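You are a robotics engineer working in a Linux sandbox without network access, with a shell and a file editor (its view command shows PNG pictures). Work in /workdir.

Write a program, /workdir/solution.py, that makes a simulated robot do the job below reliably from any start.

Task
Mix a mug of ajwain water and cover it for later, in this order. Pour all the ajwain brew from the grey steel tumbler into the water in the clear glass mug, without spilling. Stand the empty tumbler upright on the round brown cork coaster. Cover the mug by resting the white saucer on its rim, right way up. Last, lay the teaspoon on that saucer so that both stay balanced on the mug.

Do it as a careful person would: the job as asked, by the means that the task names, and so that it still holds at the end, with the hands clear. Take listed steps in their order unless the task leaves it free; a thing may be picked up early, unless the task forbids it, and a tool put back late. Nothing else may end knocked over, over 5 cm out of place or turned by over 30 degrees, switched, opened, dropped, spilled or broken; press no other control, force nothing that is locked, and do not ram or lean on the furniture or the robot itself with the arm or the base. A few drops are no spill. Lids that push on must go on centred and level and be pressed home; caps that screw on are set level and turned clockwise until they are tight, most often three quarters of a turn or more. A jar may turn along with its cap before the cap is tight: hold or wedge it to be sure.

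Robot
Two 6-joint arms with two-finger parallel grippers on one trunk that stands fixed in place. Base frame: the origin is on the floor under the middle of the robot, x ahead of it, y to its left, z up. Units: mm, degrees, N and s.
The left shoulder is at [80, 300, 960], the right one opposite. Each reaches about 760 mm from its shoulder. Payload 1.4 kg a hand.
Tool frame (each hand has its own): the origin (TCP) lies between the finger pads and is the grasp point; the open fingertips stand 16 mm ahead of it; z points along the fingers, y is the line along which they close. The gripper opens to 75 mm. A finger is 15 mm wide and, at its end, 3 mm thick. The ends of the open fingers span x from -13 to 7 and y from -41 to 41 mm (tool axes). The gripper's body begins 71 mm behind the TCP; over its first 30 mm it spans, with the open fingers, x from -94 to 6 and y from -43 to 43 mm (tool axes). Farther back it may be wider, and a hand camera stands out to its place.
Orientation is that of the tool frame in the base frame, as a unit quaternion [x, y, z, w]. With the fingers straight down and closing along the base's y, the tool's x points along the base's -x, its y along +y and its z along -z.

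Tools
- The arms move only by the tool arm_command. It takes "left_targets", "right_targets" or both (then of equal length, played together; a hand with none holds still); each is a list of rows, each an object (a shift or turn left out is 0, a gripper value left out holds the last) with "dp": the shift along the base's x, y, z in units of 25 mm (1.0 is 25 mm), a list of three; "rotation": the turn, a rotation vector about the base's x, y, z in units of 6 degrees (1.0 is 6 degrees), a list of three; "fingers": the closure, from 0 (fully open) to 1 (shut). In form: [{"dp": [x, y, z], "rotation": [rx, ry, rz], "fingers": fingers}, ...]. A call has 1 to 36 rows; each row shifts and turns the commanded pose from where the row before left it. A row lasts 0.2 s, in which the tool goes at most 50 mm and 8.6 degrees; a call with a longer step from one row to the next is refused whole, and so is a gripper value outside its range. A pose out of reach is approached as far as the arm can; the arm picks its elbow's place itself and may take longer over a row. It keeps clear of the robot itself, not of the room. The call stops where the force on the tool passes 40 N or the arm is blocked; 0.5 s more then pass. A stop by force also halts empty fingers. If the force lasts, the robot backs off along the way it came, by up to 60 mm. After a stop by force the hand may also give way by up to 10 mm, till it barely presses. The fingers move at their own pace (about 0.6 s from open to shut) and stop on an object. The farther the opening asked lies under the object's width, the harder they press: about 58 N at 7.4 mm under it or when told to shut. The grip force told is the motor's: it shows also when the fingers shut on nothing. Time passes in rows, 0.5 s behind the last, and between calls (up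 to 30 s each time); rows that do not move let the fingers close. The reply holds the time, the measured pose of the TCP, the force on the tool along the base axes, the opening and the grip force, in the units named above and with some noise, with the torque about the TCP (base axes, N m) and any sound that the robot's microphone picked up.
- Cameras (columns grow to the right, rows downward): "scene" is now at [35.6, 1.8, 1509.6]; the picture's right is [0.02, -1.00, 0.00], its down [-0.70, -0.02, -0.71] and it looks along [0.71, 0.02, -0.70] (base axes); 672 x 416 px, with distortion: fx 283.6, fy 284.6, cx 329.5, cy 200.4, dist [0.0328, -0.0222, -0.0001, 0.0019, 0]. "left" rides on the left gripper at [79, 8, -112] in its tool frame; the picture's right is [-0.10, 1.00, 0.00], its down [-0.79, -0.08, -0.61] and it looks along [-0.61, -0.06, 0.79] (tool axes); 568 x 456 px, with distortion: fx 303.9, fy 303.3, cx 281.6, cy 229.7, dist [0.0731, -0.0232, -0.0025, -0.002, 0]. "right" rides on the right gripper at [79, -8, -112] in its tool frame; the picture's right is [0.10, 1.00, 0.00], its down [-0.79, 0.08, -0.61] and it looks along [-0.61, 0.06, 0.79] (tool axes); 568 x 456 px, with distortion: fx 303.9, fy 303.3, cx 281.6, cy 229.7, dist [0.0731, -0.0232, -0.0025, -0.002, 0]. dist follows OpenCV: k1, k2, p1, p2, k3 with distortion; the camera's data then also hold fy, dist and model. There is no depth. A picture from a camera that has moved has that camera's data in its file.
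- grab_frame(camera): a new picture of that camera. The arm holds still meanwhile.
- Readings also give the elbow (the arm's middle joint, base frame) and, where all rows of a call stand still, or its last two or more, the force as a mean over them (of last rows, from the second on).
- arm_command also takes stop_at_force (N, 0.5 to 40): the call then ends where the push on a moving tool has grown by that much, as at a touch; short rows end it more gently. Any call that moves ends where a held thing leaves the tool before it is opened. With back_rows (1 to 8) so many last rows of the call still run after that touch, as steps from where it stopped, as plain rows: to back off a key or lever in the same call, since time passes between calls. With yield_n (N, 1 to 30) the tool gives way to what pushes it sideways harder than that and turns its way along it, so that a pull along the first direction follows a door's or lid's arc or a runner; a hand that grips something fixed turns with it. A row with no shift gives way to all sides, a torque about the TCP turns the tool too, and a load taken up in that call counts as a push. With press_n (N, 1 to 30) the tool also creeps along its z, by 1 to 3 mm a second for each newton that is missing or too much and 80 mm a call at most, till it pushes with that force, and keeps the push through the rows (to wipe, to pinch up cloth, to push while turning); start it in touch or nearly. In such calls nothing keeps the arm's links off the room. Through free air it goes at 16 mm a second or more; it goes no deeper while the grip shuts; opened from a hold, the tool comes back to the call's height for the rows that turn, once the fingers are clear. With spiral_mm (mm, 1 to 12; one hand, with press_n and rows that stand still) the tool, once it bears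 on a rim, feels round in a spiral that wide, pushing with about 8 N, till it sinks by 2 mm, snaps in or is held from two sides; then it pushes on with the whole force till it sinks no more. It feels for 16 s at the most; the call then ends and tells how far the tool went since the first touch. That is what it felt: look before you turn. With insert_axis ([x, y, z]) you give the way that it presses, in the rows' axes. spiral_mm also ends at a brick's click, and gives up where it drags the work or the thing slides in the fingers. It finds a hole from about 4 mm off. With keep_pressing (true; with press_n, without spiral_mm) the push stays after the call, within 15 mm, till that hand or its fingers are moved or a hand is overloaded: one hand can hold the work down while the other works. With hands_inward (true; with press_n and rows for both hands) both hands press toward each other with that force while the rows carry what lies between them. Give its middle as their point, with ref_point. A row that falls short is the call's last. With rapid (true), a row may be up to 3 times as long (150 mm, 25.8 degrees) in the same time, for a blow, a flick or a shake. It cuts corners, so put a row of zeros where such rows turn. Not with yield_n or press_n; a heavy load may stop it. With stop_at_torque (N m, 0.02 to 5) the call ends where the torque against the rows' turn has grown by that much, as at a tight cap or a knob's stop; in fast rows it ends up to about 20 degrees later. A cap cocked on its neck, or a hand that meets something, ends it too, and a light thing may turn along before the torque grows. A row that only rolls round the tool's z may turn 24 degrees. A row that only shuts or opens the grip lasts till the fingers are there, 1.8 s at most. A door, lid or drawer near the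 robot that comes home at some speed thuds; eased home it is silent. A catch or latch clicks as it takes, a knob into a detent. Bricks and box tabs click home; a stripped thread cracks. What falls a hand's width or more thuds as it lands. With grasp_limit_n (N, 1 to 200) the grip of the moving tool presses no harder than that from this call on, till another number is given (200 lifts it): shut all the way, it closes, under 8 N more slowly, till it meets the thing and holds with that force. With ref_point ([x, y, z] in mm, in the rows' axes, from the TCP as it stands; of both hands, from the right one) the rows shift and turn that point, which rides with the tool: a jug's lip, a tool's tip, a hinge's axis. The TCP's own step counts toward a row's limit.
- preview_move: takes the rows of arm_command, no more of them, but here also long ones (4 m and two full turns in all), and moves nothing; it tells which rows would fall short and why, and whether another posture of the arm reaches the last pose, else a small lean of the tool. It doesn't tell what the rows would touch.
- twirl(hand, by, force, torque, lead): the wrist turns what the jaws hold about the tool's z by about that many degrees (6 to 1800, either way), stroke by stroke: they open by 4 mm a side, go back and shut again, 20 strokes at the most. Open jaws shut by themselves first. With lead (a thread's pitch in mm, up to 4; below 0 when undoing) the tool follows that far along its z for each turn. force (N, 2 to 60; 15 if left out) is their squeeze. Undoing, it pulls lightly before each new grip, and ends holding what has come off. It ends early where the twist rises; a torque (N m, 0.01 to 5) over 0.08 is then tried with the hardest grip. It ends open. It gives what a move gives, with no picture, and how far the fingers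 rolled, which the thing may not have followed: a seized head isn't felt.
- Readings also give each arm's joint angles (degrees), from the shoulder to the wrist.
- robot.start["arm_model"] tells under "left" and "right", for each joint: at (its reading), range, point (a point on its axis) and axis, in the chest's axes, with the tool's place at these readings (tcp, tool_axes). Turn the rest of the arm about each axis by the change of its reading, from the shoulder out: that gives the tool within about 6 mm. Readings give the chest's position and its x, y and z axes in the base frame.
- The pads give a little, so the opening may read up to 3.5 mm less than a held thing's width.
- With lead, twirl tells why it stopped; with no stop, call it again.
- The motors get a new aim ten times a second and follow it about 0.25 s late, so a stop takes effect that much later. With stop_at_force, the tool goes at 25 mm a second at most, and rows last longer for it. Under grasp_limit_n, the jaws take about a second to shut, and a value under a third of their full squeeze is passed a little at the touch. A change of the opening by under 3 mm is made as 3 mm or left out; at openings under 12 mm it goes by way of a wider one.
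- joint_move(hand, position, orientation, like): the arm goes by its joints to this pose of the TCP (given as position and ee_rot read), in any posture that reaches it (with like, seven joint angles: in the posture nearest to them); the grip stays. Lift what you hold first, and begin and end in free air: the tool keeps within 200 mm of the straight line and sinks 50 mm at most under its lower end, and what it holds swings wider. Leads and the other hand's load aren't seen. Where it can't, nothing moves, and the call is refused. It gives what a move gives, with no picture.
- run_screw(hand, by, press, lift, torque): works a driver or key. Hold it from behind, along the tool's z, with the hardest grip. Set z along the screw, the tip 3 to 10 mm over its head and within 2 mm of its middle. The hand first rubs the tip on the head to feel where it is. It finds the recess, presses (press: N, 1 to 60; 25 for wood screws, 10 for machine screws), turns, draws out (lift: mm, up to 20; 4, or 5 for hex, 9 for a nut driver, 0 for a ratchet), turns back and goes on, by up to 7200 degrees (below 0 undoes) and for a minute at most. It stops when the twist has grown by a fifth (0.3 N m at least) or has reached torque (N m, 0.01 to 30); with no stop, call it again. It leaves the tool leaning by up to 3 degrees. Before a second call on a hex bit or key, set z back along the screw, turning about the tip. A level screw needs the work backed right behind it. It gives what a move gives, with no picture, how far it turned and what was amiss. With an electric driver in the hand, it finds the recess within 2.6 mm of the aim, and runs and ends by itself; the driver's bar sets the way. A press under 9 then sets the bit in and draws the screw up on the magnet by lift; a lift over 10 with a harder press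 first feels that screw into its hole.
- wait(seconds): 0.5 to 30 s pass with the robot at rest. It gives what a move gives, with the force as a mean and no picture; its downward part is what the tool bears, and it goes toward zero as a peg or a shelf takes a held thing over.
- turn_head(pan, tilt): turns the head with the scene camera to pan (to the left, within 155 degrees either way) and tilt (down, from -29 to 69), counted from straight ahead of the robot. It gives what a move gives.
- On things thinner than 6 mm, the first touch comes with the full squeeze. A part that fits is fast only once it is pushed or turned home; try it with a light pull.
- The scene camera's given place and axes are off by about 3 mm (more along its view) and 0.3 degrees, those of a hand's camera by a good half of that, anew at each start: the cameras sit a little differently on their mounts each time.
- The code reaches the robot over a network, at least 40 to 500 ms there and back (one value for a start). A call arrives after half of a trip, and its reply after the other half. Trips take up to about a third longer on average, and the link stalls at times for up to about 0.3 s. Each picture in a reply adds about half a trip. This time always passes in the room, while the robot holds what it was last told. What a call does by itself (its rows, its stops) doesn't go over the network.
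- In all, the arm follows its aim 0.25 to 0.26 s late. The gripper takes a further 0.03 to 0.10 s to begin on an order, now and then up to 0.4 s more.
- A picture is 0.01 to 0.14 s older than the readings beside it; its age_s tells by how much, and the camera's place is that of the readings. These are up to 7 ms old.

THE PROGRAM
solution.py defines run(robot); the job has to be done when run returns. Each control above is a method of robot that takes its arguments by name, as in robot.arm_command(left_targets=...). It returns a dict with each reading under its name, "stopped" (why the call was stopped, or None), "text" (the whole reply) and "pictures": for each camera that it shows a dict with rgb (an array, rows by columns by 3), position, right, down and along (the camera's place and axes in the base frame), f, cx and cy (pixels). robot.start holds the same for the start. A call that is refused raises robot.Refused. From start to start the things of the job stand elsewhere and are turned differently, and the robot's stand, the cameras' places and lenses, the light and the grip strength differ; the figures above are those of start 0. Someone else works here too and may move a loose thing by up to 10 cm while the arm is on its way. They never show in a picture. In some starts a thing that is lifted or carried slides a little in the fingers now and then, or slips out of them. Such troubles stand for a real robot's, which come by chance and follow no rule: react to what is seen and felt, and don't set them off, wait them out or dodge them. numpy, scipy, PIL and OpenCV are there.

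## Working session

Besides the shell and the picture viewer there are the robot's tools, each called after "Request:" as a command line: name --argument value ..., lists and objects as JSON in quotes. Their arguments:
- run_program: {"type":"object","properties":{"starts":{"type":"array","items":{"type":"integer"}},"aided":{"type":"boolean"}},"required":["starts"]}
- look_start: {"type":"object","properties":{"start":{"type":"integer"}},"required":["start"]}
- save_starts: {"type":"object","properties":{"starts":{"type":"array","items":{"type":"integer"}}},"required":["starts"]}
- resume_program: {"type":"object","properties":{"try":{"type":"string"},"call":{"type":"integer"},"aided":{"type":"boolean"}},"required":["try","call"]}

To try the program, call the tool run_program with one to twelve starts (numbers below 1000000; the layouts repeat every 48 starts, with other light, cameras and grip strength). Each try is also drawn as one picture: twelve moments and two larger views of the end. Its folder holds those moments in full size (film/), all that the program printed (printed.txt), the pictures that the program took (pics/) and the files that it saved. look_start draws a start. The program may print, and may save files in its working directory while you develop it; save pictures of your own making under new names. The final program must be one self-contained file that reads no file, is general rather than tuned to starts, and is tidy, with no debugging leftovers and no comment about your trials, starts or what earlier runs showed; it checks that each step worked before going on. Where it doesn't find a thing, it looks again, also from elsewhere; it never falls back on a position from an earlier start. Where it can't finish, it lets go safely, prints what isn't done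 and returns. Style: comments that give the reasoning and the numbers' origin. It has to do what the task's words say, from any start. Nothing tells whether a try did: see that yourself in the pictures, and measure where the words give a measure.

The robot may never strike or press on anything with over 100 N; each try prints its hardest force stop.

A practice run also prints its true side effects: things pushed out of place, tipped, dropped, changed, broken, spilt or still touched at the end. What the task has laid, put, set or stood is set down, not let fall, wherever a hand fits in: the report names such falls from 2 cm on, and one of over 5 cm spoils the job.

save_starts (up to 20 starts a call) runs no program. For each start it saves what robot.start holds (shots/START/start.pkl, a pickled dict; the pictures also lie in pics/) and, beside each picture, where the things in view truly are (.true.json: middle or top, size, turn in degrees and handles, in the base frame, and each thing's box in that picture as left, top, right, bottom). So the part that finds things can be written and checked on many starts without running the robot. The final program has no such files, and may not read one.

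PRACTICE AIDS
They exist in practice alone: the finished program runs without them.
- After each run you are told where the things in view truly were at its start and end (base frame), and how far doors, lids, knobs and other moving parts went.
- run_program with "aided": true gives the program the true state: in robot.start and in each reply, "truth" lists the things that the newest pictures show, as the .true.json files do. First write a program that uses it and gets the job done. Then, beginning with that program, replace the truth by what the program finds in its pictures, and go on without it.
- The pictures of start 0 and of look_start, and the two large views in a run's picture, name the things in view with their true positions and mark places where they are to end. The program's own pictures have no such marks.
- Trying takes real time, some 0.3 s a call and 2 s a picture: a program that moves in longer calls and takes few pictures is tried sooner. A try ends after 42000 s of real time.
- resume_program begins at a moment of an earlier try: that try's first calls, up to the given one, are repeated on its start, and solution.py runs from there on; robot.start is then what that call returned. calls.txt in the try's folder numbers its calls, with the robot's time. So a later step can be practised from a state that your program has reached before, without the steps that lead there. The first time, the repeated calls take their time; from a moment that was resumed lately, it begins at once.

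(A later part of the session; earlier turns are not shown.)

View /workdir/dev/t.png

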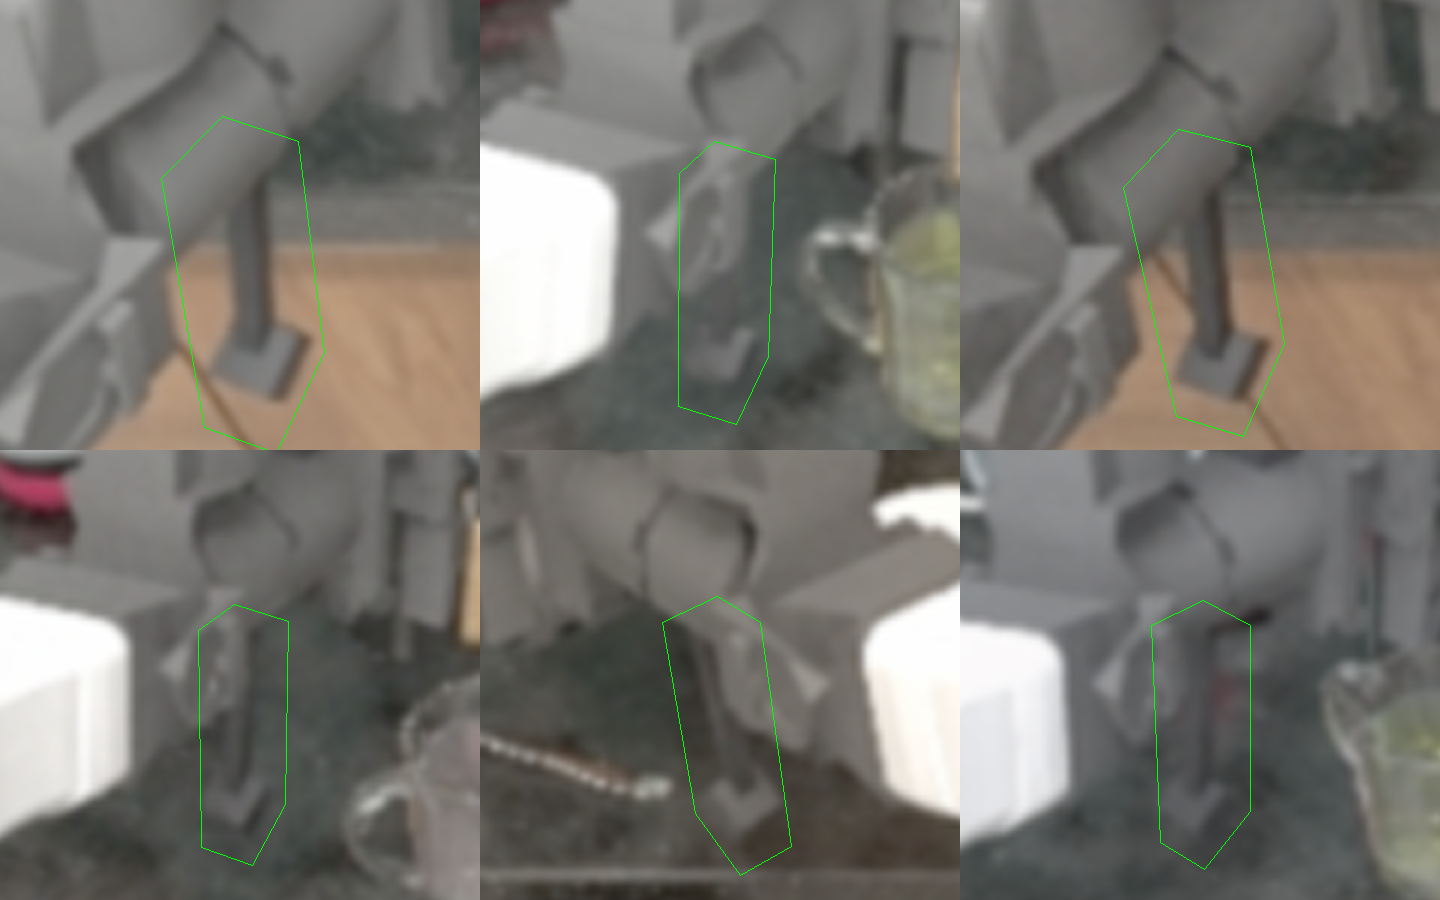

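```bash
cd /workdir; ls; wc -l src/*.py; cat src/p1.py
```

```text
dev
pics
runs
shots
solution.py
src
src_v1
src_v2
src_v3
start0
  233 src/p1.py
  398 src/p2.py
  216 src/p3.py
  496 src/p4.py
 1343 total
import contextlib
import copy
import itertools

import cv2
import numpy as np
from scipy.spatial import KDTree
from scipy.spatial.transform import Rotation

# Units: mm, degrees, N. Poses are 4x4 matrices; most helpers take whole stacks of them.
COUNTER = 910.0                        # height of the worktop
SIDES = {"left": 1, "right": -1}       # sign of each shoulder's y
OPEN = 75.0                            # the gripper's full opening


class Trouble(Exception):
    """A step cannot be carried out, or did not work."""


# ---------------------------------------------------------------- geometry

def shift(x=0.0, y=0.0, z=0.0):
    x, y, z = np.broadcast_arrays(x, y, z)
    pose = np.broadcast_to(np.eye(4), x.shape + (4, 4)).copy()
    pose[..., :3, 3] = np.stack([x, y, z], -1)
    return pose


def turn(axis, degrees):
    i, j = {"x": (1, 2), "y": (2, 0), "z": (0, 1)}[axis]
    angle = np.radians(degrees)
    pose = shift(0 * angle)
    pose[..., i, i] = pose[..., j, j] = np.cos(angle)
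    pose[..., j, i], pose[..., i, j] = np.sin(angle), -np.sin(angle)
    return pose


def nudge(step):
    """The pose that is a shift (first three numbers) and a rotation vector (last three)."""
    step = np.asarray(step, float)
    pose = shift(step[..., 0], step[..., 1], step[..., 2])
    pose[..., :3, :3] = Rotation.from_rotvec(step[..., 3:6], degrees=True).as_matrix()
    return pose


def step_of(pose):
    """The inverse of nudge."""
    return np.concatenate([place(pose), Rotation.from_matrix(pose[..., :3, :3]).as_rotvec(degrees=True)], -1)


def inverse(pose):
    return np.linalg.inv(pose)


def carry(pose, points):
    return np.asarray(points, float) @ np.swapaxes(pose[..., :3, :3], -1, -2) + pose[..., None, :3, 3]


def place(pose):
    return pose[..., :3, 3]


def lean(pose):
    """Angle of the pose's z axis from the vertical."""
    return np.degrees(np.arccos(np.clip(pose[..., 2, 2], -1, 1)))


def bearing(vector):
    return np.degrees(np.arctan2(vector[..., 1], vector[..., 0]))


def wrap(degrees):
    return (degrees + 180) % 360 - 180


def length(vector):
    return np.linalg.norm(vector, axis=-1)


def grid(*axes):
    """Every combination of the given values, as one flat array for each axis."""
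    return [a.ravel().astype(float) for a in np.meshgrid(*axes, indexing="ij")]


def arc(radius, height, start=-180, end=180, count=48):
    angle = np.radians(start + (end - start) * (np.arange(count) + 0.5) / count)
    return np.column_stack([radius * np.cos(angle), radius * np.sin(angle), np.full(count, float(height))])


def aim(heading, pitch, roll=0.0):
    """Tool orientation: fingers along the heading, pitched below the horizontal. At roll 0 they
    close sideways and the hand camera hangs underneath."""
    return turn("z", heading) @ turn("y", pitch) @ turn("x", roll) @ turn("y", 90.0)


def read_pose(reply, hand):
    pose = shift(*reply[hand + "_position"])
    pose[:3, :3] = Rotation.from_quat(reply[hand + "_ee_rot"]).as_matrix()
    return pose


class Picture:
    """One frame with its lens. The pose is the one given with it, errors included."""

    def __init__(self, camera, data):
        self.camera = camera
        self.rgb = cv2.GaussianBlur(np.asarray(data["rgb"], np.float32), (0, 0), 0.7)
        self.pose = shift(*data["position"])
        axes = np.column_stack([data["right"], data["down"], data["along"]])
        self.pose[:3, :3] = Rotation.from_matrix(axes).as_matrix()
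        self.focal = np.array([data["f"], data["fy"]], float)
        self.centre = np.array([data["cx"], data["cy"]], float)
        self.dist = np.array(data["dist"], float)
        self.size = np.array(self.rgb.shape[1::-1])
        self.log = log = np.log(self.rgb + 10)       # logarithms: the same contrast in any light
        edginess = cv2.GaussianBlur(np.hypot(*np.gradient(log, axis=(0, 1))).max(2), (0, 0), 0.8)
        self.channels = np.dstack([log.mean(2), log[..., 0] - log[..., 2], edginess])

    def contrast(self, kind, inner, outer):
        """The step across a thing's edge between pairs of pixels; a clear one is about 1 or more."""
        if kind.endswith("side"):                    # may be lighter or darker than what is behind it
            return 1.5 * length(sample(self.log, inner) - sample(self.log, outer))
        if kind in ("saucer", "coaster"):            # white, and orange
            return (sample(self.rgb, inner) - sample(self.rgb, outer)) @ (
                [0.0033] * 3 if kind == "saucer" else [0.02, 0, -0.02])
        return (sample(self.log, inner) - sample(self.log, outer)).mean(-1) * (2 if kind == "tumbler" else 3)

    def pixels(self, points):
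        """Where points, given in the camera's own frame, show. Those behind it land far outside."""
        depth = np.maximum(points[..., 2], 1.0)
        x, y = points[..., 0] / depth, points[..., 1] / depth
        k1, k2, p1, p2, k3 = self.dist
        r2 = np.minimum(x * x + y * y, 2.5)          # the lens polynomial only holds in the picture
        gain = 1 + r2 * (k1 + r2 * (k2 + r2 * k3))
        bent = [x * gain + 2 * p1 * x * y + p2 * (r2 + 2 * x * x), y * gain + 2 * p2 * x * y + p1 * (r2 + 2 * y * y)]
        return np.stack(bent, -1) * self.focal + self.centre

    def inside(self, pixels, border=3):
        return ((pixels > border) & (pixels < self.size - 1 - border)).all(-1)


def sample(image, pixels):
    """The image's values at any array of pixel places, interpolated."""
    flat = pixels.reshape(-1, 2).astype(np.float32)
    rows = np.pad(flat, ((0, 1024 - len(flat) % 1024), (0, 0))).reshape(-1, 1024, 2)   # remap wants a 2-D map
    values = cv2.remap(image, rows, None, cv2.INTER_LINEAR, borderMode=cv2.BORDER_REPLICATE)
    return values.reshape((-1,) + image.shape[2:])[:len(flat)].reshape(pixels.shape[:-1] + image.shape[2:])


# ---------------------------------------------------------------- kinematics

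class Chain:
    """One arm in closed form. A posture is six angles: the heading of the arm's plane, the pitch of
    the upper arm, the bends of the elbow and of the wrist in that plane, the wrist's yaw and roll."""

    def __init__(self, model, chest):
        real = [0, 1, 3, 4, 5, 6]                    # the list of seven holds one dummy joint
        points = np.array(model["point"])[real] + chest
        axes = np.array(model["axis"])[real]
        tool = shift(*(np.array(model["tcp"]) + chest))
        tool[:3, :3] = Rotation.from_matrix(np.array(model["tool_axes"]).T).as_matrix()
        wrist = points[5] + axes[5] * ((points[4] - points[5]) @ axes[5])    # where the last two axes cross
        self.base = np.r_[points[0, :2], points[1, 2]]
        self.links = [length(a - b) for a, b in itertools.pairwise([self.base, *points[1:4], wrist])]
        self.flange = shift(*-carry(inverse(tool), [wrist])[0])
        posture = self.solve(tool)[0]
        frames = self.frames(posture)
        sense = np.sign([axis @ frame[:3, k] for axis, frame, k in zip(axes, frames, (2, 1, 1, 1, 2, 0))])
        ends = posture[:, None] + sense[:, None] * (np.array(model["range"])[real] - np.array(model["at"])[real, None])
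        self.low, self.high = ends.min(1), ends.max(1)
        self.low[2] = 16.0     # a straighter elbow is all but singular, and would add only 5 mm of reach

    def frames(self, posture):
        """The frames after each of the six joints, and the tool's."""
        angle = np.moveaxis(posture, -1, 0)
        frames = [shift(*self.base) @ turn("z", angle[0])]
        for link, axis, value in zip(self.links + [0.0], "yyyzx", angle[1:]):
            frames.append(frames[-1] @ shift(link) @ turn(axis, value))
        return frames + [frames[-1] @ turn("y", 90.0) @ self.flange]

    def solve(self, tool, least_bend=0.0):
        """The elbow-up posture nearest to a tool pose, and how far the arm is too short for it."""
        wrist = tool @ inverse(self.flange)
        offset = place(wrist) - self.base
        heading = bearing(offset)
        m = turn("z", -heading) @ wrist @ turn("y", -90.0)
        pitch = np.arctan2(-m[..., 2, 0], m[..., 0, 0])
        yaw = np.arcsin(np.clip(m[..., 1, 0], -1, 1))
        roll = np.arctan2(-m[..., 1, 2], m[..., 1, 1])
        shoulder, upper, fore, last = self.links
        out = length(offset[..., :2]) - shoulder - last * np.cos(pitch)
        up = offset[..., 2] + last * np.sin(pitch)
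        span = np.hypot(out, up)
        straightest = np.cos(np.radians(least_bend))
        elbow = np.arccos(np.clip((span ** 2 - upper ** 2 - fore ** 2) / (2 * upper * fore), -1, straightest))
        short = np.maximum(span - np.sqrt(upper ** 2 + fore ** 2 + 2 * upper * fore * straightest), 0)
        lift = -np.arctan2(up, out) - np.arctan2(fore * np.sin(elbow), upper + fore * np.cos(elbow))
        angles = np.degrees(np.stack([lift, elbow, pitch - lift - elbow, yaw, roll], -1))
        return np.concatenate([heading[..., None], wrap(angles)], -1), short

    def slack(self, posture):
        """Degrees left to the nearest joint limit."""
        return np.minimum(posture - self.low, self.high - posture).min(-1)

    def bend(self, posture, error, load):
        """What the joints truly stand beyond their readings: a zero error each (error[:6]), and sag
        under the weight's torque (error[6:10], degrees per N m, for the joints that carry it)."""
        frames = self.frames(posture)
        joints = [place(f) for f in frames]
        hand = place(frames[6] @ shift(-44, 0, -100))
        # Rough weights of upper arm, forearm, wrist and hand; the sag rates were fitted with these.
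        weights = [((joints[1] + joints[2]) / 2, 14), ((joints[2] + joints[3]) / 2, 10), (joints[4], 8),
                   (hand, 7), (joints[6], load)]
        bend = error[..., :6] + 0 * posture
        for joint, axis in ((1, 1), (2, 1), (3, 1), (4, 2)):
            lever = sum(newtons * (point - joints[joint]) for point, newtons in weights[joint - 1:]) / 1000
            about = frames[joint][..., :3, axis]
            torque = lever[..., 0] * about[..., 1] - lever[..., 1] * about[..., 0]
            bend[..., joint] += error[..., 5 + joint] * torque
        return bend

    def footing(self, error):
        """How the arm's mount is shifted (error[10:13]) and tipped (error[13:15])."""
        return shift(*self.base) @ nudge(error[..., 10:16] * [1, 1, 1, 1, 1, 0]) @ shift(*-self.base)

    def true_pose(self, posture, error, load):
        return self.footing(error) @ self.frames(posture + self.bend(posture, error, load))[-1]

    def true_posture(self, tool, error, load):
        """The readings at which the tool truly has this pose, and their slack (below 0: no such)."""
        posture, short = self.solve(inverse(self.footing(error)) @ tool, self.low[2])
        posture = posture - self.bend(posture, error, load)
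        return posture, np.where(short > 0, -short, self.slack(posture))
```

```bash
cd /workdir; cat src/p2.py
```

```text
# ---------------------------------------------------------------- what things look like

# Each thing's frame stands on its foot; the teaspoon's x runs from handle to bowl. For keeping clear
# and for what hides what, a thing is a few upright drums: (place along x, radius, bottom, top).
DRUMS = {
    "saucer": [(0, 75, 13, 20), (0, 50, 0, 13)],
    "coaster": [(0, 50, 0, 6)],
    "tumbler": [(0, 38, 0, 93)],
    "mug": [(0, 39, 0, 90)],
    "teaspoon": [(x, 12, 0, 14) for x in range(-66, 20, 17)] + [(42, 17, 0, 15), (58, 17, 0, 15)],
}
HEIGHT = {name: drums[0][3] for name, drums in DRUMS.items()}
DISH = [30, 75, 76], [5, 19, -50]                     # radii and heights of the saucer's upper side
SEATS = {"coaster": (45, 6), "mug": (35, 89), "saucer": (75, 10)}     # radius and level of what each can bear
GREY, WARMTH, EDGINESS = range(3)                     # the channels of a Picture


def hull(name):
    """Points that enclose a thing."""
    return np.vstack([arc(radius, z, count=16) + [x, 0, 0] for x, radius, bottom, top in DRUMS[name]
                      for z in np.linspace(bottom, top, 2 + top // 40)])


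def walls(radius, low, high, count, x=0.0):
    return np.array([[x, side * radius, z] for side in (1, -1) for z in np.linspace(low, high, count)])


def spoon_bowl(half_length, half_width):
    return arc(1, 8, count=12) * [half_length, half_width, 1] + [50, 0, 0]


def spoon_handle(beside):
    """Both edges of the handle, which narrows and arches up toward the bowl, or lines beside them."""
    x = np.linspace(-68, 18, 12)
    y, z = np.interp(x, [-68, 5], [4.4, 2]) + beside, np.interp(x, [-68, -45, 5], [3, 5, 13])
    return np.vstack([np.column_stack([x, side * y, z]) for side in (1, -1)])


# What tells each thing from the dark worktop: (weight, channel, full contrast, points, points, ...).
# The first points must outshine the others, one by one. For round things x points away from the eye.
PROBES = {
    "saucer": [(0.6, GREY, 1.0, arc(69, 18, count=20), arc(82, 19, count=20)),
               (0.4, GREY, 1.0, arc(30, 6, count=10), arc(88, 19, count=10))],
    "coaster": [(0.5, WARMTH, 0.35, arc(44, 6, count=20), arc(57, 4, count=20)),
                (0.3, GREY, 0.8, arc(44, 6, count=20), arc(57, 4, count=20)),
                (0.2, WARMTH, 0.35, arc(20, 6, count=8), arc(62, 4, count=8))],
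    # The steel wall mirrors the worktop, but the flared lip shines: broad beyond, as a thin line in front.
    "tumbler": [(0.3, GREY, 0.7, arc(35.5, 91, -90, 90, 12), arc(25, 91, -90, 90, 12)),
                (0.2, GREY, 0.5, arc(35.5, 91, -90, 90, 12), arc(46, 91, -90, 90, 12)),
                (0.5, GREY, 0.5, *[arc(radius, 93, 90, 270, 12) for radius in (36, 27, 45)])],
    # Glass and water are a shade lighter than the worktop, most of all at the thick foot.
    "mug": [(0.4, GREY, 0.5, arc(34, 4, 100, 260, 12), arc(45, 0, 100, 260, 12)),
            (0.3, GREY, 0.4, walls(35, 12, 75, 5), walls(45, 12, 75, 5)),
            (0.2, GREY, 0.4, arc(18, 25, count=10), arc(70, 25, count=10)),
            (0.1, GREY, 0.15, arc(37, 90, -80, 80, 10), arc(47, 90, -80, 80, 10))],
    # The bowl always mirrors something bright; the handle may be light or dark, but has edges.
    "teaspoon": [(0.4, GREY, 0.7, spoon_bowl(11, 7), spoon_bowl(34, 24), spoon_bowl(-34, -24)),
                 (0.15, EDGINESS, 0.08, spoon_bowl(20, 13), spoon_bowl(36, 28), spoon_bowl(-36, -28)),
                 (0.45, EDGINESS, 0.05, spoon_handle(0), spoon_handle(11), spoon_handle(11) * [1, -1, 1])],
    "bright spot": [(1.0, GREY, 0.8, arc(7, 8, count=12), arc(30, 5, count=12), arc(-30, 5, count=12))],
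}
# The least score of a thing in plain view. Other things in a kitchen stay below it or fail the outline.
LEAST_SCORE = {"saucer": 0.7, "coaster": 0.5, "tumbler": 0.45, "mug": 0.62, "teaspoon": 0.62}


def looks(name, eye):
    """How a thing's edges show from a place in its frame: from low down, they do not stand against the worktop."""
    low = name != "saucer" and eye[2] - HEIGHT[name] < 0.25 * length(eye[:2])
    return name + " side" * int(low)


def outline(kind, eye):
    """The edges of a round thing that show from a place in its frame: points, outward, along."""
    def ring(radius, height, start=-180, end=180, count=72):
        return (arc(radius, height, start, end, count), arc(1, 0, start, end, count),
                arc(1, 0, start + 90, end + 90, count))

    def sides(low_radius, high_radius):
        """Where the sight lines graze the wall."""
        radius = np.tile(np.linspace(low_radius, high_radius, 16), 2)
        grazed = np.arcsin(radius / max(length(eye[:2]), 45))
        points = walls(1, 6, 82, 16)
        points[:, 0], points[:, 1] = -radius * np.sin(grazed), points[:, 1] * radius * np.cos(grazed)
        return points, walls(1, 0, 0, 16), walls(0, 1, 1, 16)

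    def rim(radius, height, near):
        """The near or the far part of a ring."""
        return ring(radius, height, 100, 260, 20) if near else ring(radius, height, -80, 80, 20)

    if kind == "saucer":
        edges = [ring(74.9, 18.8)]
    elif kind == "coaster":
        edges = [ring(49.7, 5.7, -90, 90, 36), ring(49.7, 1.0, 90, 270, 36)]
    elif kind == "coaster side":
        edges = [ring(49.7, 5.7)]
    elif kind == "tumbler":
        edges = [ring(38.0, 93.0)]
    elif kind == "tumbler side":
        edges = [rim(26.5, 0.2, eye[2] > 0), rim(37.5, 93.3, eye[2] < 93), sides(28.2, 33.1)]
    else:
        edges = [ring(38.0, 1.5, 105, 255, 30), rim(38.8, 89.5, eye[2] < 90), sides(38.5, 38.5)]
    return [carry(turn("z", bearing(-eye)), np.vstack(part)) for part in zip(*edges)]


def blocks(opening, side):
    """The hand as six-sided blocks in the tool frame, each given by its corners."""
    def block(*faces):
        return [[x, y, z] for xs, ys, z in faces for x in xs for y in ys]

    parts = [block(((-94, 6), (-50, 50), -65), ((-94, 6), (-50, 50), -101)),                     # body
             block(((-80, -8), (-36, 36), -101), ((-80, -8), (-36, 36), -200)),                  # wrist
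             block(*[((0, x), (8 * side - 13, 8 * side + 13), z) for x, z in ((92, -106), (108, -134))])]   # camera
    for sign in (1, -1):                             # a finger is a wedge that flares at its root
        tip, waist, root = [((x, 7), sign * (opening / 2 + np.array([0, thick])), z)
                            for x, thick, z in ((-6, 3, 16), (-50, 19, -48), (-94, 25, -70))]
        parts += [block(tip, waist), block(waist, root)]
    return np.array(parts, float)


# ---------------------------------------------------------------- where everything is

class World:
    """One Kalman filter over all that is unknown: the errors of both arms and of the scene camera,
    and the pose of each thing. Every picture refines them together, by the outlines that it shows."""

    ARM_MEAN = [0] * 6 + [0.04, 0.15, 0.15, 0.8] + [0, 0, 0, 0, -0.5] + [0] * 6
    # Joint zeros, sag rates, mount shift and tilt (see Chain), then the hand camera's seat.
    ARM_SPREAD = [1, 1.2, 1.8, 3, 2, 3, 0.02, 0.07, 0.15, 0.25, 14, 7, 7, 0.6, 0.6] + [1.7] * 3 + [0.18] * 3
    SCENE_SPREAD = [3, 3, 5, 0.3, 0.3, 0.3]
    PLAY = [0.5] * 3 + [0.12] * 3                    # what the arm model leaves unexplained in one picture

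    def __init__(self, start):
        names = ["scene", "play", *DRUMS]
        self.slots = {"left": np.arange(21), "right": np.arange(21, 42), "blur": np.array([42])}
        self.slots.update({name: 43 + 6 * k + np.arange(6) for k, name in enumerate(names)})
        size = 43 + 6 * len(names)
        self.state, self.cov = np.zeros(size), np.zeros((size, size))
        self.reset("scene", self.SCENE_SPREAD)
        self.chain, self.posture, self.joints, self.opening, self.load, self.seat = {}, {}, {}, {}, {}, {}
        for hand in SIDES:
            self.reset(hand, self.ARM_SPREAD, self.ARM_MEAN)
            self.chain[hand] = Chain(start["arm_model"][hand], np.array(start["chest position"]))
            self.seat[hand] = inverse(read_pose(start, hand)) @ Picture(hand, start["pictures"][hand]).pose
            self.load[hand] = 0.0
        self.anchor, self.holder = {}, {}            # a known thing's pose, in the room or in its holder
        self.read(start)

    def read(self, reply):
        for hand in SIDES:
            if hand + "_position" in reply:
                self.posture[hand] = self.chain[hand].solve(read_pose(reply, hand))[0]
                self.joints[hand], self.opening[hand] = reply[hand + "_joint angles"], reply[hand + "_grip_width"]

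    def reset(self, key, spread, mean=0.0):
        slots = self.slots[key]
        self.state[slots] = mean
        self.cov[slots] = self.cov[:, slots] = 0
        self.cov[slots, slots] = np.square(spread)

    def put(self, name, pose, spread, holder=None):
        """Takes a thing to be at this pose in the room; from now on it rides with its holder. The
        spread is along and about the holder's axes, or else its own."""
        self.anchor[name] = inverse(self.tool(holder)) @ pose if holder else pose
        self.holder[name] = holder
        self.reset(name, spread)

    def part(self, key, state=None):
        return (self.state if state is None else state)[..., self.slots[key]]

    def tool(self, hand, state=None):
        return self.chain[hand].true_pose(self.posture[hand], self.part(hand, state), self.load[hand])

    def grip(self, name, state=None):
        """A held thing's pose in the tool frame."""
        return nudge(self.part(name, state)) @ self.anchor[name]

    def pose(self, name, state=None):
        if self.holder[name]:
            return self.tool(self.holder[name], state) @ self.grip(name, state)
        return self.anchor[name] @ nudge(self.part(name, state))

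    def release(self, name):
        """Takes a thing that has left the hand to rest on whatever is right under it."""
        pose = self.pose(name)
        levels = [place(self.pose(base))[2] + height for base, (radius, height) in SEATS.items()
                  if base != name and length((place(self.pose(base)) - place(pose))[:2]) < radius]
        self.load[self.holder[name]] = 0.0
        self.stand(name, shift(*place(pose)[:2], max([COUNTER, *levels])) @ turn("z", bearing(pose[:3, 0])))

    def stand(self, name, pose):
        """Takes a thing to rest at about this pose. Only up on the mug can it be out of level."""
        self.put(name, pose, [5, 5, 1, 3, 3, 0] if place(pose)[2] > COUNTER + 20 else [5, 5, 0.3, 0.1, 0.1, 0])

    def eye(self, picture, state=None):
        if picture.camera == "scene":
            return picture.pose @ nudge(self.part("scene", state))
        seat = self.seat[picture.camera] @ nudge(self.part(picture.camera, state)[..., 15:])
        return self.tool(picture.camera, state) @ seat @ nudge(self.part("play", state))

    def body(self, hand, posture, opening):
        """Corners of the blocks of a hand and its arm, for one posture or a stack of them."""
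        chain, error = self.chain[hand], self.part(hand)
        frames = chain.frames(posture + chain.bend(posture, error, self.load[hand]))
        links = [[[x, y, z] for x in (0, span) for y in (-33, 33) for z in (-33, 33)] for span in chain.links[1:]]
        parts = [(frames[6], block) for block in blocks(opening, SIDES[hand])] + list(zip(frames[1:4], links))
        return np.stack([carry(chain.footing(error) @ frame, block) for frame, block in parts], -3)

    def gap(self, name, points, drums=None):
        """How far points are from a thing."""
        local = carry(inverse(self.pose(name)), points)
        gaps = []
        for x, radius, bottom, top in drums or DRUMS[name]:
            out = np.hypot(local[..., 0] - x, local[..., 1]) - radius
            up = np.maximum(local[..., 2] - top, bottom - local[..., 2])
            gaps.append(np.hypot(np.maximum(out, 0), np.maximum(up, 0)) + np.minimum(np.maximum(out, up), 0))
        return np.min(gaps, 0)

    # ------------------------------------------------------------ pictures

    def develop(self, camera, data):
        """A picture, with the part of it marked that the arms leave free."""
        picture = Picture(camera, data)
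        self.reset("play", self.PLAY)
        picture.free = np.ones(picture.rgb.shape[:2], np.uint8)
        to_camera = inverse(self.eye(picture))
        for hand in SIDES:
            for corners in carry(to_camera, self.body(hand, self.posture[hand], self.opening[hand])):
                if corners[:, 2].min() > 5:
                    cv2.fillConvexPoly(picture.free, cv2.convexHull(picture.pixels(corners).astype(np.int32)), 0)
        picture.free = cv2.erode(picture.free, np.ones((13, 13))).astype(np.float32)
        return picture

    def visible(self, picture, name, points):
        """Which points in the room show in the picture, unhidden by arms and other things."""
        eye = self.eye(picture)
        pixels = picture.pixels(carry(inverse(eye), points))
        shows = picture.inside(pixels, 6) & (sample(picture.free, pixels) > 0.5)
        sight = place(eye) - points
        reach = np.minimum(np.arange(8, 300, 8)[:, None], length(sight)) / length(sight)
        for other in self.anchor:
            if other not in (name, "teaspoon"):      # that is too thin to hide anything
                shows &= self.gap(other, points + reach[..., None] * sight).min(0) > 0
        return shows

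    def project(self, picture, name, kind, state):
        """A thing's outline in the picture: pixels, outward normals, and how the pixels move with the state."""
        states = state + 0.01 * np.vstack([np.zeros(len(state)), np.eye(len(state))])
        seen = inverse(self.eye(picture, states)) @ self.pose(name, states)
        points, outward, along = outline(kind, place(inverse(seen[0])))
        pixels = picture.pixels(carry(seen, points))
        out, tangent = (picture.pixels(carry(seen[0], points + 0.1 * way)) - pixels[0] for way in (outward, along))
        normals = tangent[:, ::-1] * [1, -1] / (length(tangent)[:, None] + 1e-9)
        normals *= np.sign((normals * out).sum(1))[:, None]
        pixels += self.part("blur", states)[..., None] * normals
        return points, pixels[0], normals, (pixels[1:] - pixels[0]) / 0.01

    def fit(self, picture, name):
        """Fits a thing's outline to the picture, and keeps what that tells if it fits well.
        True: seen. False: not where it should be. None: too little of it is in view to say."""
        least = 0.3 if self.holder[name] else 0.4
        self.reset("blur", 0.35)                     # glare widens a bright thing by a part of a pixel
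        kind = looks(name, place(inverse(self.pose(name)) @ self.eye(picture)))
        points, pixels, normals, slopes = self.project(picture, name, kind, self.state)
        shows = self.visible(picture, name, carry(self.pose(name), points))
        if shows.mean() < least:
            return None

        # First the outline is tried all over the three ways in which it is most in doubt.
        rows = (slopes * normals).sum(-1).T[shows]
        variances, modes = (part[..., -3:] for part in np.linalg.eigh(rows @ self.cov @ rows.T))
        ways = (self.cov @ rows.T @ modes / np.sqrt(variances)).T
        swings = np.sqrt(2 * variances / len(rows))  # pixels that the outline moves for one spread
        width = np.clip(0.3 * length(swings), 1.5, 5)
        counts = np.minimum(np.round(4.5 * swings / width), 14)
        trials = np.column_stack(grid(*[np.arange(-count, count + 1) * 3.5 / (count + 0.3) for count in counts]))
        spots = pixels[shows] + np.tensordot(trials @ ways, slopes[:, shows], 1)
        steps = picture.contrast(kind, spots - width * normals[shows], spots + width * normals[shows])
        state = self.state + trials[np.argmax(np.clip(steps, -0.3, 1).mean(1) - 0.004 * length(trials) ** 2)] @ ways

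        # Then each point is drawn to the strongest edge across it, within a shrinking range.
        for reach in np.maximum(2.5 * width * 0.65 ** np.arange(6), 2.0):
            points, pixels, normals, slopes = self.project(picture, name, kind, state)
            shows = self.visible(picture, name, carry(self.eye(picture) @ inverse(self.eye(picture, state))
                                                      @ self.pose(name, state), points))
            offsets = np.arange(-reach, reach + 0.1, 0.25)
            spots = pixels[:, None] + normals[:, None] * offsets[:, None]
            steps = picture.contrast(kind, spots - normals[:, None], spots + normals[:, None])
            best = steps.argmax(1)
            miss = offsets[best]
            found = shows & (steps.max(1) > 0.2) & (best > 0) & (best < len(offsets) - 1)
            weights = found / (1 + (2 * miss / reach) ** 4)
            rows = (slopes * normals).sum(-1).T
            pull = self.cov @ rows.T * weights
            damping = np.eye(len(state)) + pull @ rows
            miss_before = miss + rows @ (state - self.state)
            state = self.state + np.linalg.solve(damping, pull @ miss_before)
        if shows.mean() < least:
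            return None
        moved = rows @ (state - self.state)
        surprise = (weights * moved) @ (miss_before - moved)     # the correction in spreads, squared
        self.last = (found & (np.abs(miss) < 1.3)).sum() / shows.sum(), surprise
        if (found & (np.abs(miss) < 1.3)).sum() < 0.65 * shows.sum() or surprise > 40:
            return False
        self.state, self.cov = state, np.linalg.solve(damping, self.cov)
        return True

    def match(self, picture, name, poses, probes, enough=1.0):
        """How well a thing would explain the picture at each of many poses, from -1 to 1. A full score
        needs this share of the probes to be in view."""
        seen = (inverse(self.eye(picture)) @ poses).astype(np.float32)
        usable = picture.free.copy()
        for other in set(self.anchor) - {name, "teaspoon"}:      # what shows another thing says nothing of this
            if place(self.pose(other))[2] + HEIGHT[other] > place(poses)[0, 2] + 10:   # unless this lies over it
                corners = carry(inverse(self.eye(picture)) @ self.pose(other), hull(other))
                if corners[:, 2].min() > 5:
                    cv2.fillConvexPoly(usable, cv2.convexHull(picture.pixels(corners).astype(np.int32)), 0)
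        image = np.dstack([picture.channels, usable])
        score = share = 0
        for weight, channel, full, inner, *outers in probes:
            pixels = picture.pixels(np.stack([carry(seen, points) for points in (inner, *outers)]))
            values = sample(image, pixels)
            usable = (values[..., 3] * picture.inside(pixels)).min(0)
            contrast = (values[0, ..., channel] - values[1:, ..., channel]) / full
            score += weight * (np.clip(contrast.min(0), -1, 1) * usable).mean(-1)
            share += weight * usable.mean(-1)
        return score / np.maximum(share, enough)

    def spoon_near(self, picture, pose):
        """The best pose of the teaspoon near a given one, and its score."""
        for size in (1.0, 0.3):
            x, y, yaw = grid(*[np.linspace(-10, 10, 9) * size] * 3)
            poses = pose @ shift(x, y) @ turn("z", yaw)
            scores = self.match(picture, "teaspoon", poses, PROBES["teaspoon"], enough=0.65)
            good = np.maximum(scores - scores.max() + 0.04, 0)       # the peak is flat: take its middle
            pose = pose @ shift(*np.average([x, y], 1, good)) @ turn("z", np.average(yaw, 0, good))
        return pose, scores.max()

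    def check(self, picture, name):
        """Like fit, for any thing."""
        if name != "teaspoon":
            return self.fit(picture, name)
        points = carry(self.pose(name), np.vstack([spoon_handle(4), spoon_bowl(28, 20)]))
        sight = place(self.eye(picture)) - place(self.pose(name))
        if (points[:, 2].mean() > COUNTER + 20 or self.holder[name] or sight[2] < 0.42 * length(sight)
                or self.visible(picture, name, points).mean() < 0.8):
            return None                              # it only stands out on the worktop, and seen from above
        pose, score = self.spoon_near(picture, self.pose(name))
        if score > 0.5:
            self.stand(name, pose)
        return bool(score > 0.5)

    def find(self, picture, name, anywhere=False):
        """Searches for a thing about where it last was, or on all the worktop within reach."""
        x, y = grid(np.arange(260, 900, 4), np.arange(-600, 600, 4))
        near = np.hypot(x - 60, np.abs(y) - 300) < (680 if name == "teaspoon" else 830)
        if name in self.anchor and not anywhere:     # others move it by 10 cm; the teaspoon's bowl is 5 cm off
            last = place(self.pose(name))
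            near = length(np.column_stack([x, y]) - last[:2]) < 170
            if (name != "teaspoon" and last[2] > COUNTER + 3
                    and self.find_among(picture, name, shift(x[near], y[near], last[2]))):
                return True
        return self.find_among(picture, name, shift(x[near], y[near], COUNTER))

    def find_among(self, picture, name, spots):
        """Scores a thing at these places, and takes the best one at which its outline fits as well."""
        poses = spots @ turn("z", bearing(place(spots) - place(self.eye(picture))))
        if name == "teaspoon":                       # try it every way round about the likeliest bowls
            bowls = np.argsort(-self.match(picture, name, poses, PROBES["bright spot"]))[:300]
            poses = (poses[bowls, None] @ turn("z", np.arange(0.0, 360, 4)) @ shift(-50)).reshape(-1, 4, 4)
        scores = self.match(picture, name, poses, PROBES[name])
        before = copy.deepcopy((self.state, self.cov, self.anchor, self.holder))
        while scores.max() > LEAST_SCORE[name]:
            best = poses[scores.argmax()]
            self.stand(name, best)
            if self.check(picture, name):
                return True
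            scores[length(place(poses) - place(best)) < 40] = 0
        self.state, self.cov, self.anchor, self.holder = before
        return False

    def colours(self, picture, name, points):
        """The logarithms of red, green and blue at those points of a thing that are in view."""
        points = carry(self.pose(name), points)
        pixels = picture.pixels(carry(inverse(self.eye(picture)), points))
        return sample(picture.log, pixels)[self.visible(picture, name, points)]

    def water_colour(self, picture):
        """The hue of the water in the mug, as two colour differences; not numbers if it is hidden."""
        colours = self.colours(picture, "mug", np.vstack([arc(22, z, count=12) for z in (25, 35, 45)]))
        return np.median(np.diff(colours), 0) if len(colours) > 8 else np.full(2, np.nan)

    def dark_share(self, picture):
        """The share of the saucer's dish that something darker than its white covers."""
        dish = np.vstack([arc(radius, np.interp(radius, *DISH), count=2 * radius) for radius in range(3, 64, 3)])
        grey = self.colours(picture, "saucer", dish).mean(1)
        return (grey < np.median(grey) - 0.12).sum() / len(dish) if len(grey) else 0.0
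```

```bash
cd /workdir; cat src/p3.py
```

```text
# ---------------------------------------------------------------- moving an arm

def mesh(*counts):
    """Weights that turn the eight corners of a block into a lattice of points through it."""
    weights = np.ones((1, 1))
    for count in counts:
        share = np.linspace(0, 1, count)
        weights = np.kron(weights, np.column_stack([1 - share, share]))
    return weights


def between(first, last, count):
    """Poses on the straight way from one to another, turning evenly."""
    step = step_of(inverse(first) @ last)
    return first @ nudge(np.linspace(0, 1, count)[:, None] * step)


def strides(poses):
    """The length of each step of a path; a degree counts as 4 mm."""
    steps = step_of(inverse(poses[:-1]) @ poses[1:])
    return np.maximum(length(steps[:, :3]), 4 * length(steps[:, 3:]))


class Arm:
    """Moves one arm to true poses: past its joints' errors and friction, and clear of the things."""

    STICTION = np.array([0.25, 0.7, 0.75, 0.65, 0.3, 0.3])     # how far a joint's aim must lead it
    SOFTNESS = np.array([0.72, 0.72, 0.72, 5.7, 5.7, 5.7])     # degrees that a joint gives per N m
    LATTICE = mesh(4, 4, 3)

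    def __init__(self, robot, world, hand):
        self.robot, self.world, self.hand = robot, world, hand
        self.chain = world.chain[hand]
        self.command = None                          # rows are steps from this pose
        self.bearing = np.zeros(6)                   # the part of its lead that holds up the load
        self.headroom = -2.0                         # the least gap to the worktop; the hand's blocks are a little large
        self.sync()

    @property
    def posture(self):
        return self.world.posture[self.hand]

    @property
    def pose(self):
        return self.world.tool(self.hand)

    @property
    def opening(self):
        return self.world.opening[self.hand]

    @property
    def held(self):
        return next((name for name, holder in self.world.holder.items() if holder == self.hand), None)

    def heading(self, pose):
        """The direction from the shoulder to a pose."""
        return bearing(place(pose) - self.chain.base)

    def solve(self, poses):
        return self.chain.true_posture(poses, self.world.part(self.hand), self.world.load[self.hand])

    def poses(self, postures):
        return self.chain.true_pose(postures, self.world.part(self.hand), self.world.load[self.hand])

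    def droop(self, posture):
        """How far the held thing's weight pulls the joints from their aim."""
        if not self.held:
            return np.zeros(6)
        frames = np.array(self.chain.frames(posture))
        middle = place(frames[6] @ self.world.grip(self.held) @ shift(0, 0, 0.4 * HEIGHT[self.held]))
        axes = frames[range(6), :3, [2, 1, 1, 1, 2, 0]]
        torques = np.cross(middle - place(frames[:6]), [0, 0, -self.world.load[self.hand] / 1000])
        return self.SOFTNESS * (torques * axes).sum(1)

    def lead(self):
        """How far the joints' aim lies beyond them, other than for the load."""
        return self.chain.solve(self.command)[0] - self.posture - self.bearing

    def sync(self):
        """A move on the spot, which makes the robot agree on the commanded pose."""
        self.command = self.chain.frames(self.posture + self.bearing)[-1]
        with contextlib.suppress(self.robot.Refused):
            self.world.read(self.robot.joint_move(
                hand=self.hand, position=place(self.command).tolist(), like=self.world.joints[self.hand],
                orientation=Rotation.from_matrix(self.command[:3, :3]).as_quat().tolist()))

    def send(self, rows, **options):
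        reply = self.robot.arm_command(**{self.hand + "_targets": rows}, **options)
        self.world.read(reply)
        if reply["stopped"]:                         # the rest of the rows was not played
            self.command, self.bearing = read_pose(reply, self.hand), np.zeros(6)
        name = self.held
        if name and (self.opening < LEAST_WIDTH[name] or "left the tool" in (reply["stopped"] or "")):
            self.world.release(name)
            raise Trouble(f"the {name} slipped out of the fingers")
        if reply["stopped"]:
            raise Trouble(f"the {self.hand} arm was stopped ({reply['stopped']})")

    def fingers(self, opening, **options):
        self.send([{"fingers": 1 - opening / OPEN}] * 2, **options)

    def follow(self, path, pace):
        """Runs along postures at up to pace mm a row, easing in and out. A joint sticks until its aim
        leads it by a certain angle, so that lead is added in the direction in which it is to go."""
        path = np.vstack([self.posture, np.clip(path, self.chain.low, self.chain.high)])
        along = np.r_[0, np.cumsum(strides(self.chain.frames(path)[-1]) + 1e-6)]
        calls = int(along[-1] / (20 * pace)) + 1
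        for start, end in itertools.pairwise(np.linspace(0, along[-1], calls + 1)):
            count = int(1.6 * (end - start) / pace) + 2
            stations = start + (end - start) * (1 - np.cos(np.linspace(0, np.pi, count + 1))) / 2
            postures = np.column_stack([np.interp(stations, along, joint) for joint in path.T])
            lead = self.lead()
            low, high = np.minimum(lead, -self.STICTION), np.maximum(lead, self.STICTION)
            rows = []
            for before, posture in itertools.pairwise(postures):
                lead = np.clip(lead + 4 * self.STICTION * (posture - before), low, high)   # reversed over half a degree
                self.bearing = -self.droop(posture)
                command = self.chain.frames(posture + lead + self.bearing)[-1]
                rotation = step_of(command @ inverse(self.command))[3:]
                rows.append({"dp": ((place(command) - place(self.command)) / 25).tolist(),
                             "rotation": (rotation / 6).tolist()})
                self.command = command
            self.send(rows + [{"dp": [0, 0, 0]}])

    def line(self, pose, pace=8):
        self.follow(self.solve(between(self.pose, pose, 12))[0][1:], pace)

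    def settle(self, pose, within):
        """Works off what friction has left of the way to a pose, as far as the joints' limits allow."""
        goal = np.clip(self.solve(pose)[0], self.chain.low, self.chain.high)
        for _ in range(5):
            if strides(self.poses(np.stack([self.posture, goal])))[0] < within:
                break
            self.follow(goal, 8)

    # ------------------------------------------------------------ keeping clear

    def other_arm(self):
        """Points that fill the other arm and what it holds, ready for asking distances."""
        world, hand = self.world, "right" if self.hand == "left" else "left"
        points = [(mesh(6, 4, 4) @ world.body(hand, world.posture[hand], world.opening[hand])).reshape(-1, 3)]
        points += [carry(world.pose(name), hull(name)) for name in world.anchor if world.holder[name] == hand]
        return KDTree(np.vstack(points))

    def gaps(self, postures, other_arm=None, opening=None, grip=None, skip=()):
        """For each posture, how far the arm with what it holds is from the worktop (first), from where
        the mug's handle may be (second), and from each thing and the other arm."""
        world = self.world
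        corners = world.body(self.hand, postures, self.opening if opening is None else opening)
        points = (self.LATTICE @ corners).reshape(len(postures), -1, 3)
        name, in_hand = grip or (self.held, self.held and world.grip(self.held))
        if name:
            points = np.concatenate([points, carry(self.poses(postures) @ in_hand, hull(name))], 1)
        far = np.full(points.shape[:2], 100.0)
        gaps = [np.where(points[..., 0] > 280, points[..., 2] - COUNTER, far),     # the worktop begins farther out
                world.gap("mug", points, [(0, 62, 0, 78)]) if "mug" in world.anchor else far,
                other_arm.query(points[:, ::5], distance_upper_bound=150)[0] - 50 if other_arm else far]
        gaps += [world.gap(other, points) for other in world.anchor if other not in (name, *skip)]
        return np.stack([gap.min(1) for gap in gaps], 1)

    def travel(self, pose, pace=30):
        """Goes to a pose, if need be by way of points above and behind both ends."""
        ends = np.stack([self.pose, pose])
        goal, slack = self.solve(pose)
        if slack < -3:
            raise Trouble(f"the {self.hand} arm does not reach that far")
        other_arm = self.other_arm()
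        end_gaps = self.gaps(np.stack([self.posture, goal]), other_arm)

        def leg(first, last, margin):
            """The postures between two poses, or None if the way is not clear."""
            count = int(strides(np.stack([first, last]))[0] / 15) + 2
            postures, slack = self.solve(between(first, last, count))
            if not self.held:                        # only what is held must stay level
                postures, slack = np.linspace(postures[0], postures[-1], count), slack[[0, -1]]
            # Close to its ends a way may be as tight as they are.
            away = length(place(self.poses(postures))[:, None] - place(ends))
            need = np.minimum(margin, (end_gaps + 0.01 * margin * away[..., None] - 2).min(1))
            return postures if slack.min() > -4 and (self.gaps(postures, other_arm) > need).all() else None

        def detour(pair):
            return strides(np.stack([ends[0], pair[0][0], pair[1][0], ends[1]])).sum()

        back, up = grid([0, 50, 110, 200], [0, 40, 90, 140, 190])
        for margin in (25, 12, 3):
            ways = []
            for end in ends:
                heading = np.radians(self.heading(end))
                vias = shift(-back * np.cos(heading), -back * np.sin(heading), up) @ end
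                ways.append([(via, postures) for via in vias if (postures := leg(end, via, margin)) is not None])
            for (first, out), (last, back_in) in sorted(itertools.product(*ways), key=detour):
                across = leg(first, last, margin)
                if across is not None:
                    self.follow(np.vstack([out, across, back_in[::-1]]), pace)
                    if np.abs(self.lead()).max() > 2.5 and not self.held:    # more than friction: the robot has
                        self.sync()                                          # given up its aim at some obstacle
                    return
        raise Trouble(f"no free way for the {self.hand} arm")

    def best(self, poses, cost, room=30, extra=None, **how):
        """The cheapest of many sequences of poses that the arm can follow clear of the things: its cost
        (infinite if there is none) and index. Too little room, or a joint near its limit, adds to the cost."""
        postures, slack = self.solve(poses)
        slack = slack.min(1)
        cost = np.where(slack > 0.3, cost + 2 * np.maximum(10 - slack, 0) + 0.1 * np.maximum(40 - slack, 0), np.inf)
        winner, lowest = None, np.inf
        for index in np.argsort(cost):
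            if cost[index] >= lowest:
                break
            gaps = self.gaps(postures[index], **how)
            total = cost[index] + 3 * max(room - gaps[:, 1:].min(), 0) + (extra(poses[index]) if extra else 0)
            if gaps[:, 0].min() > self.headroom and gaps[:, 2:].min() > 0.15 * room and total < lowest:
                winner, lowest = index, total
        return lowest, winner
```

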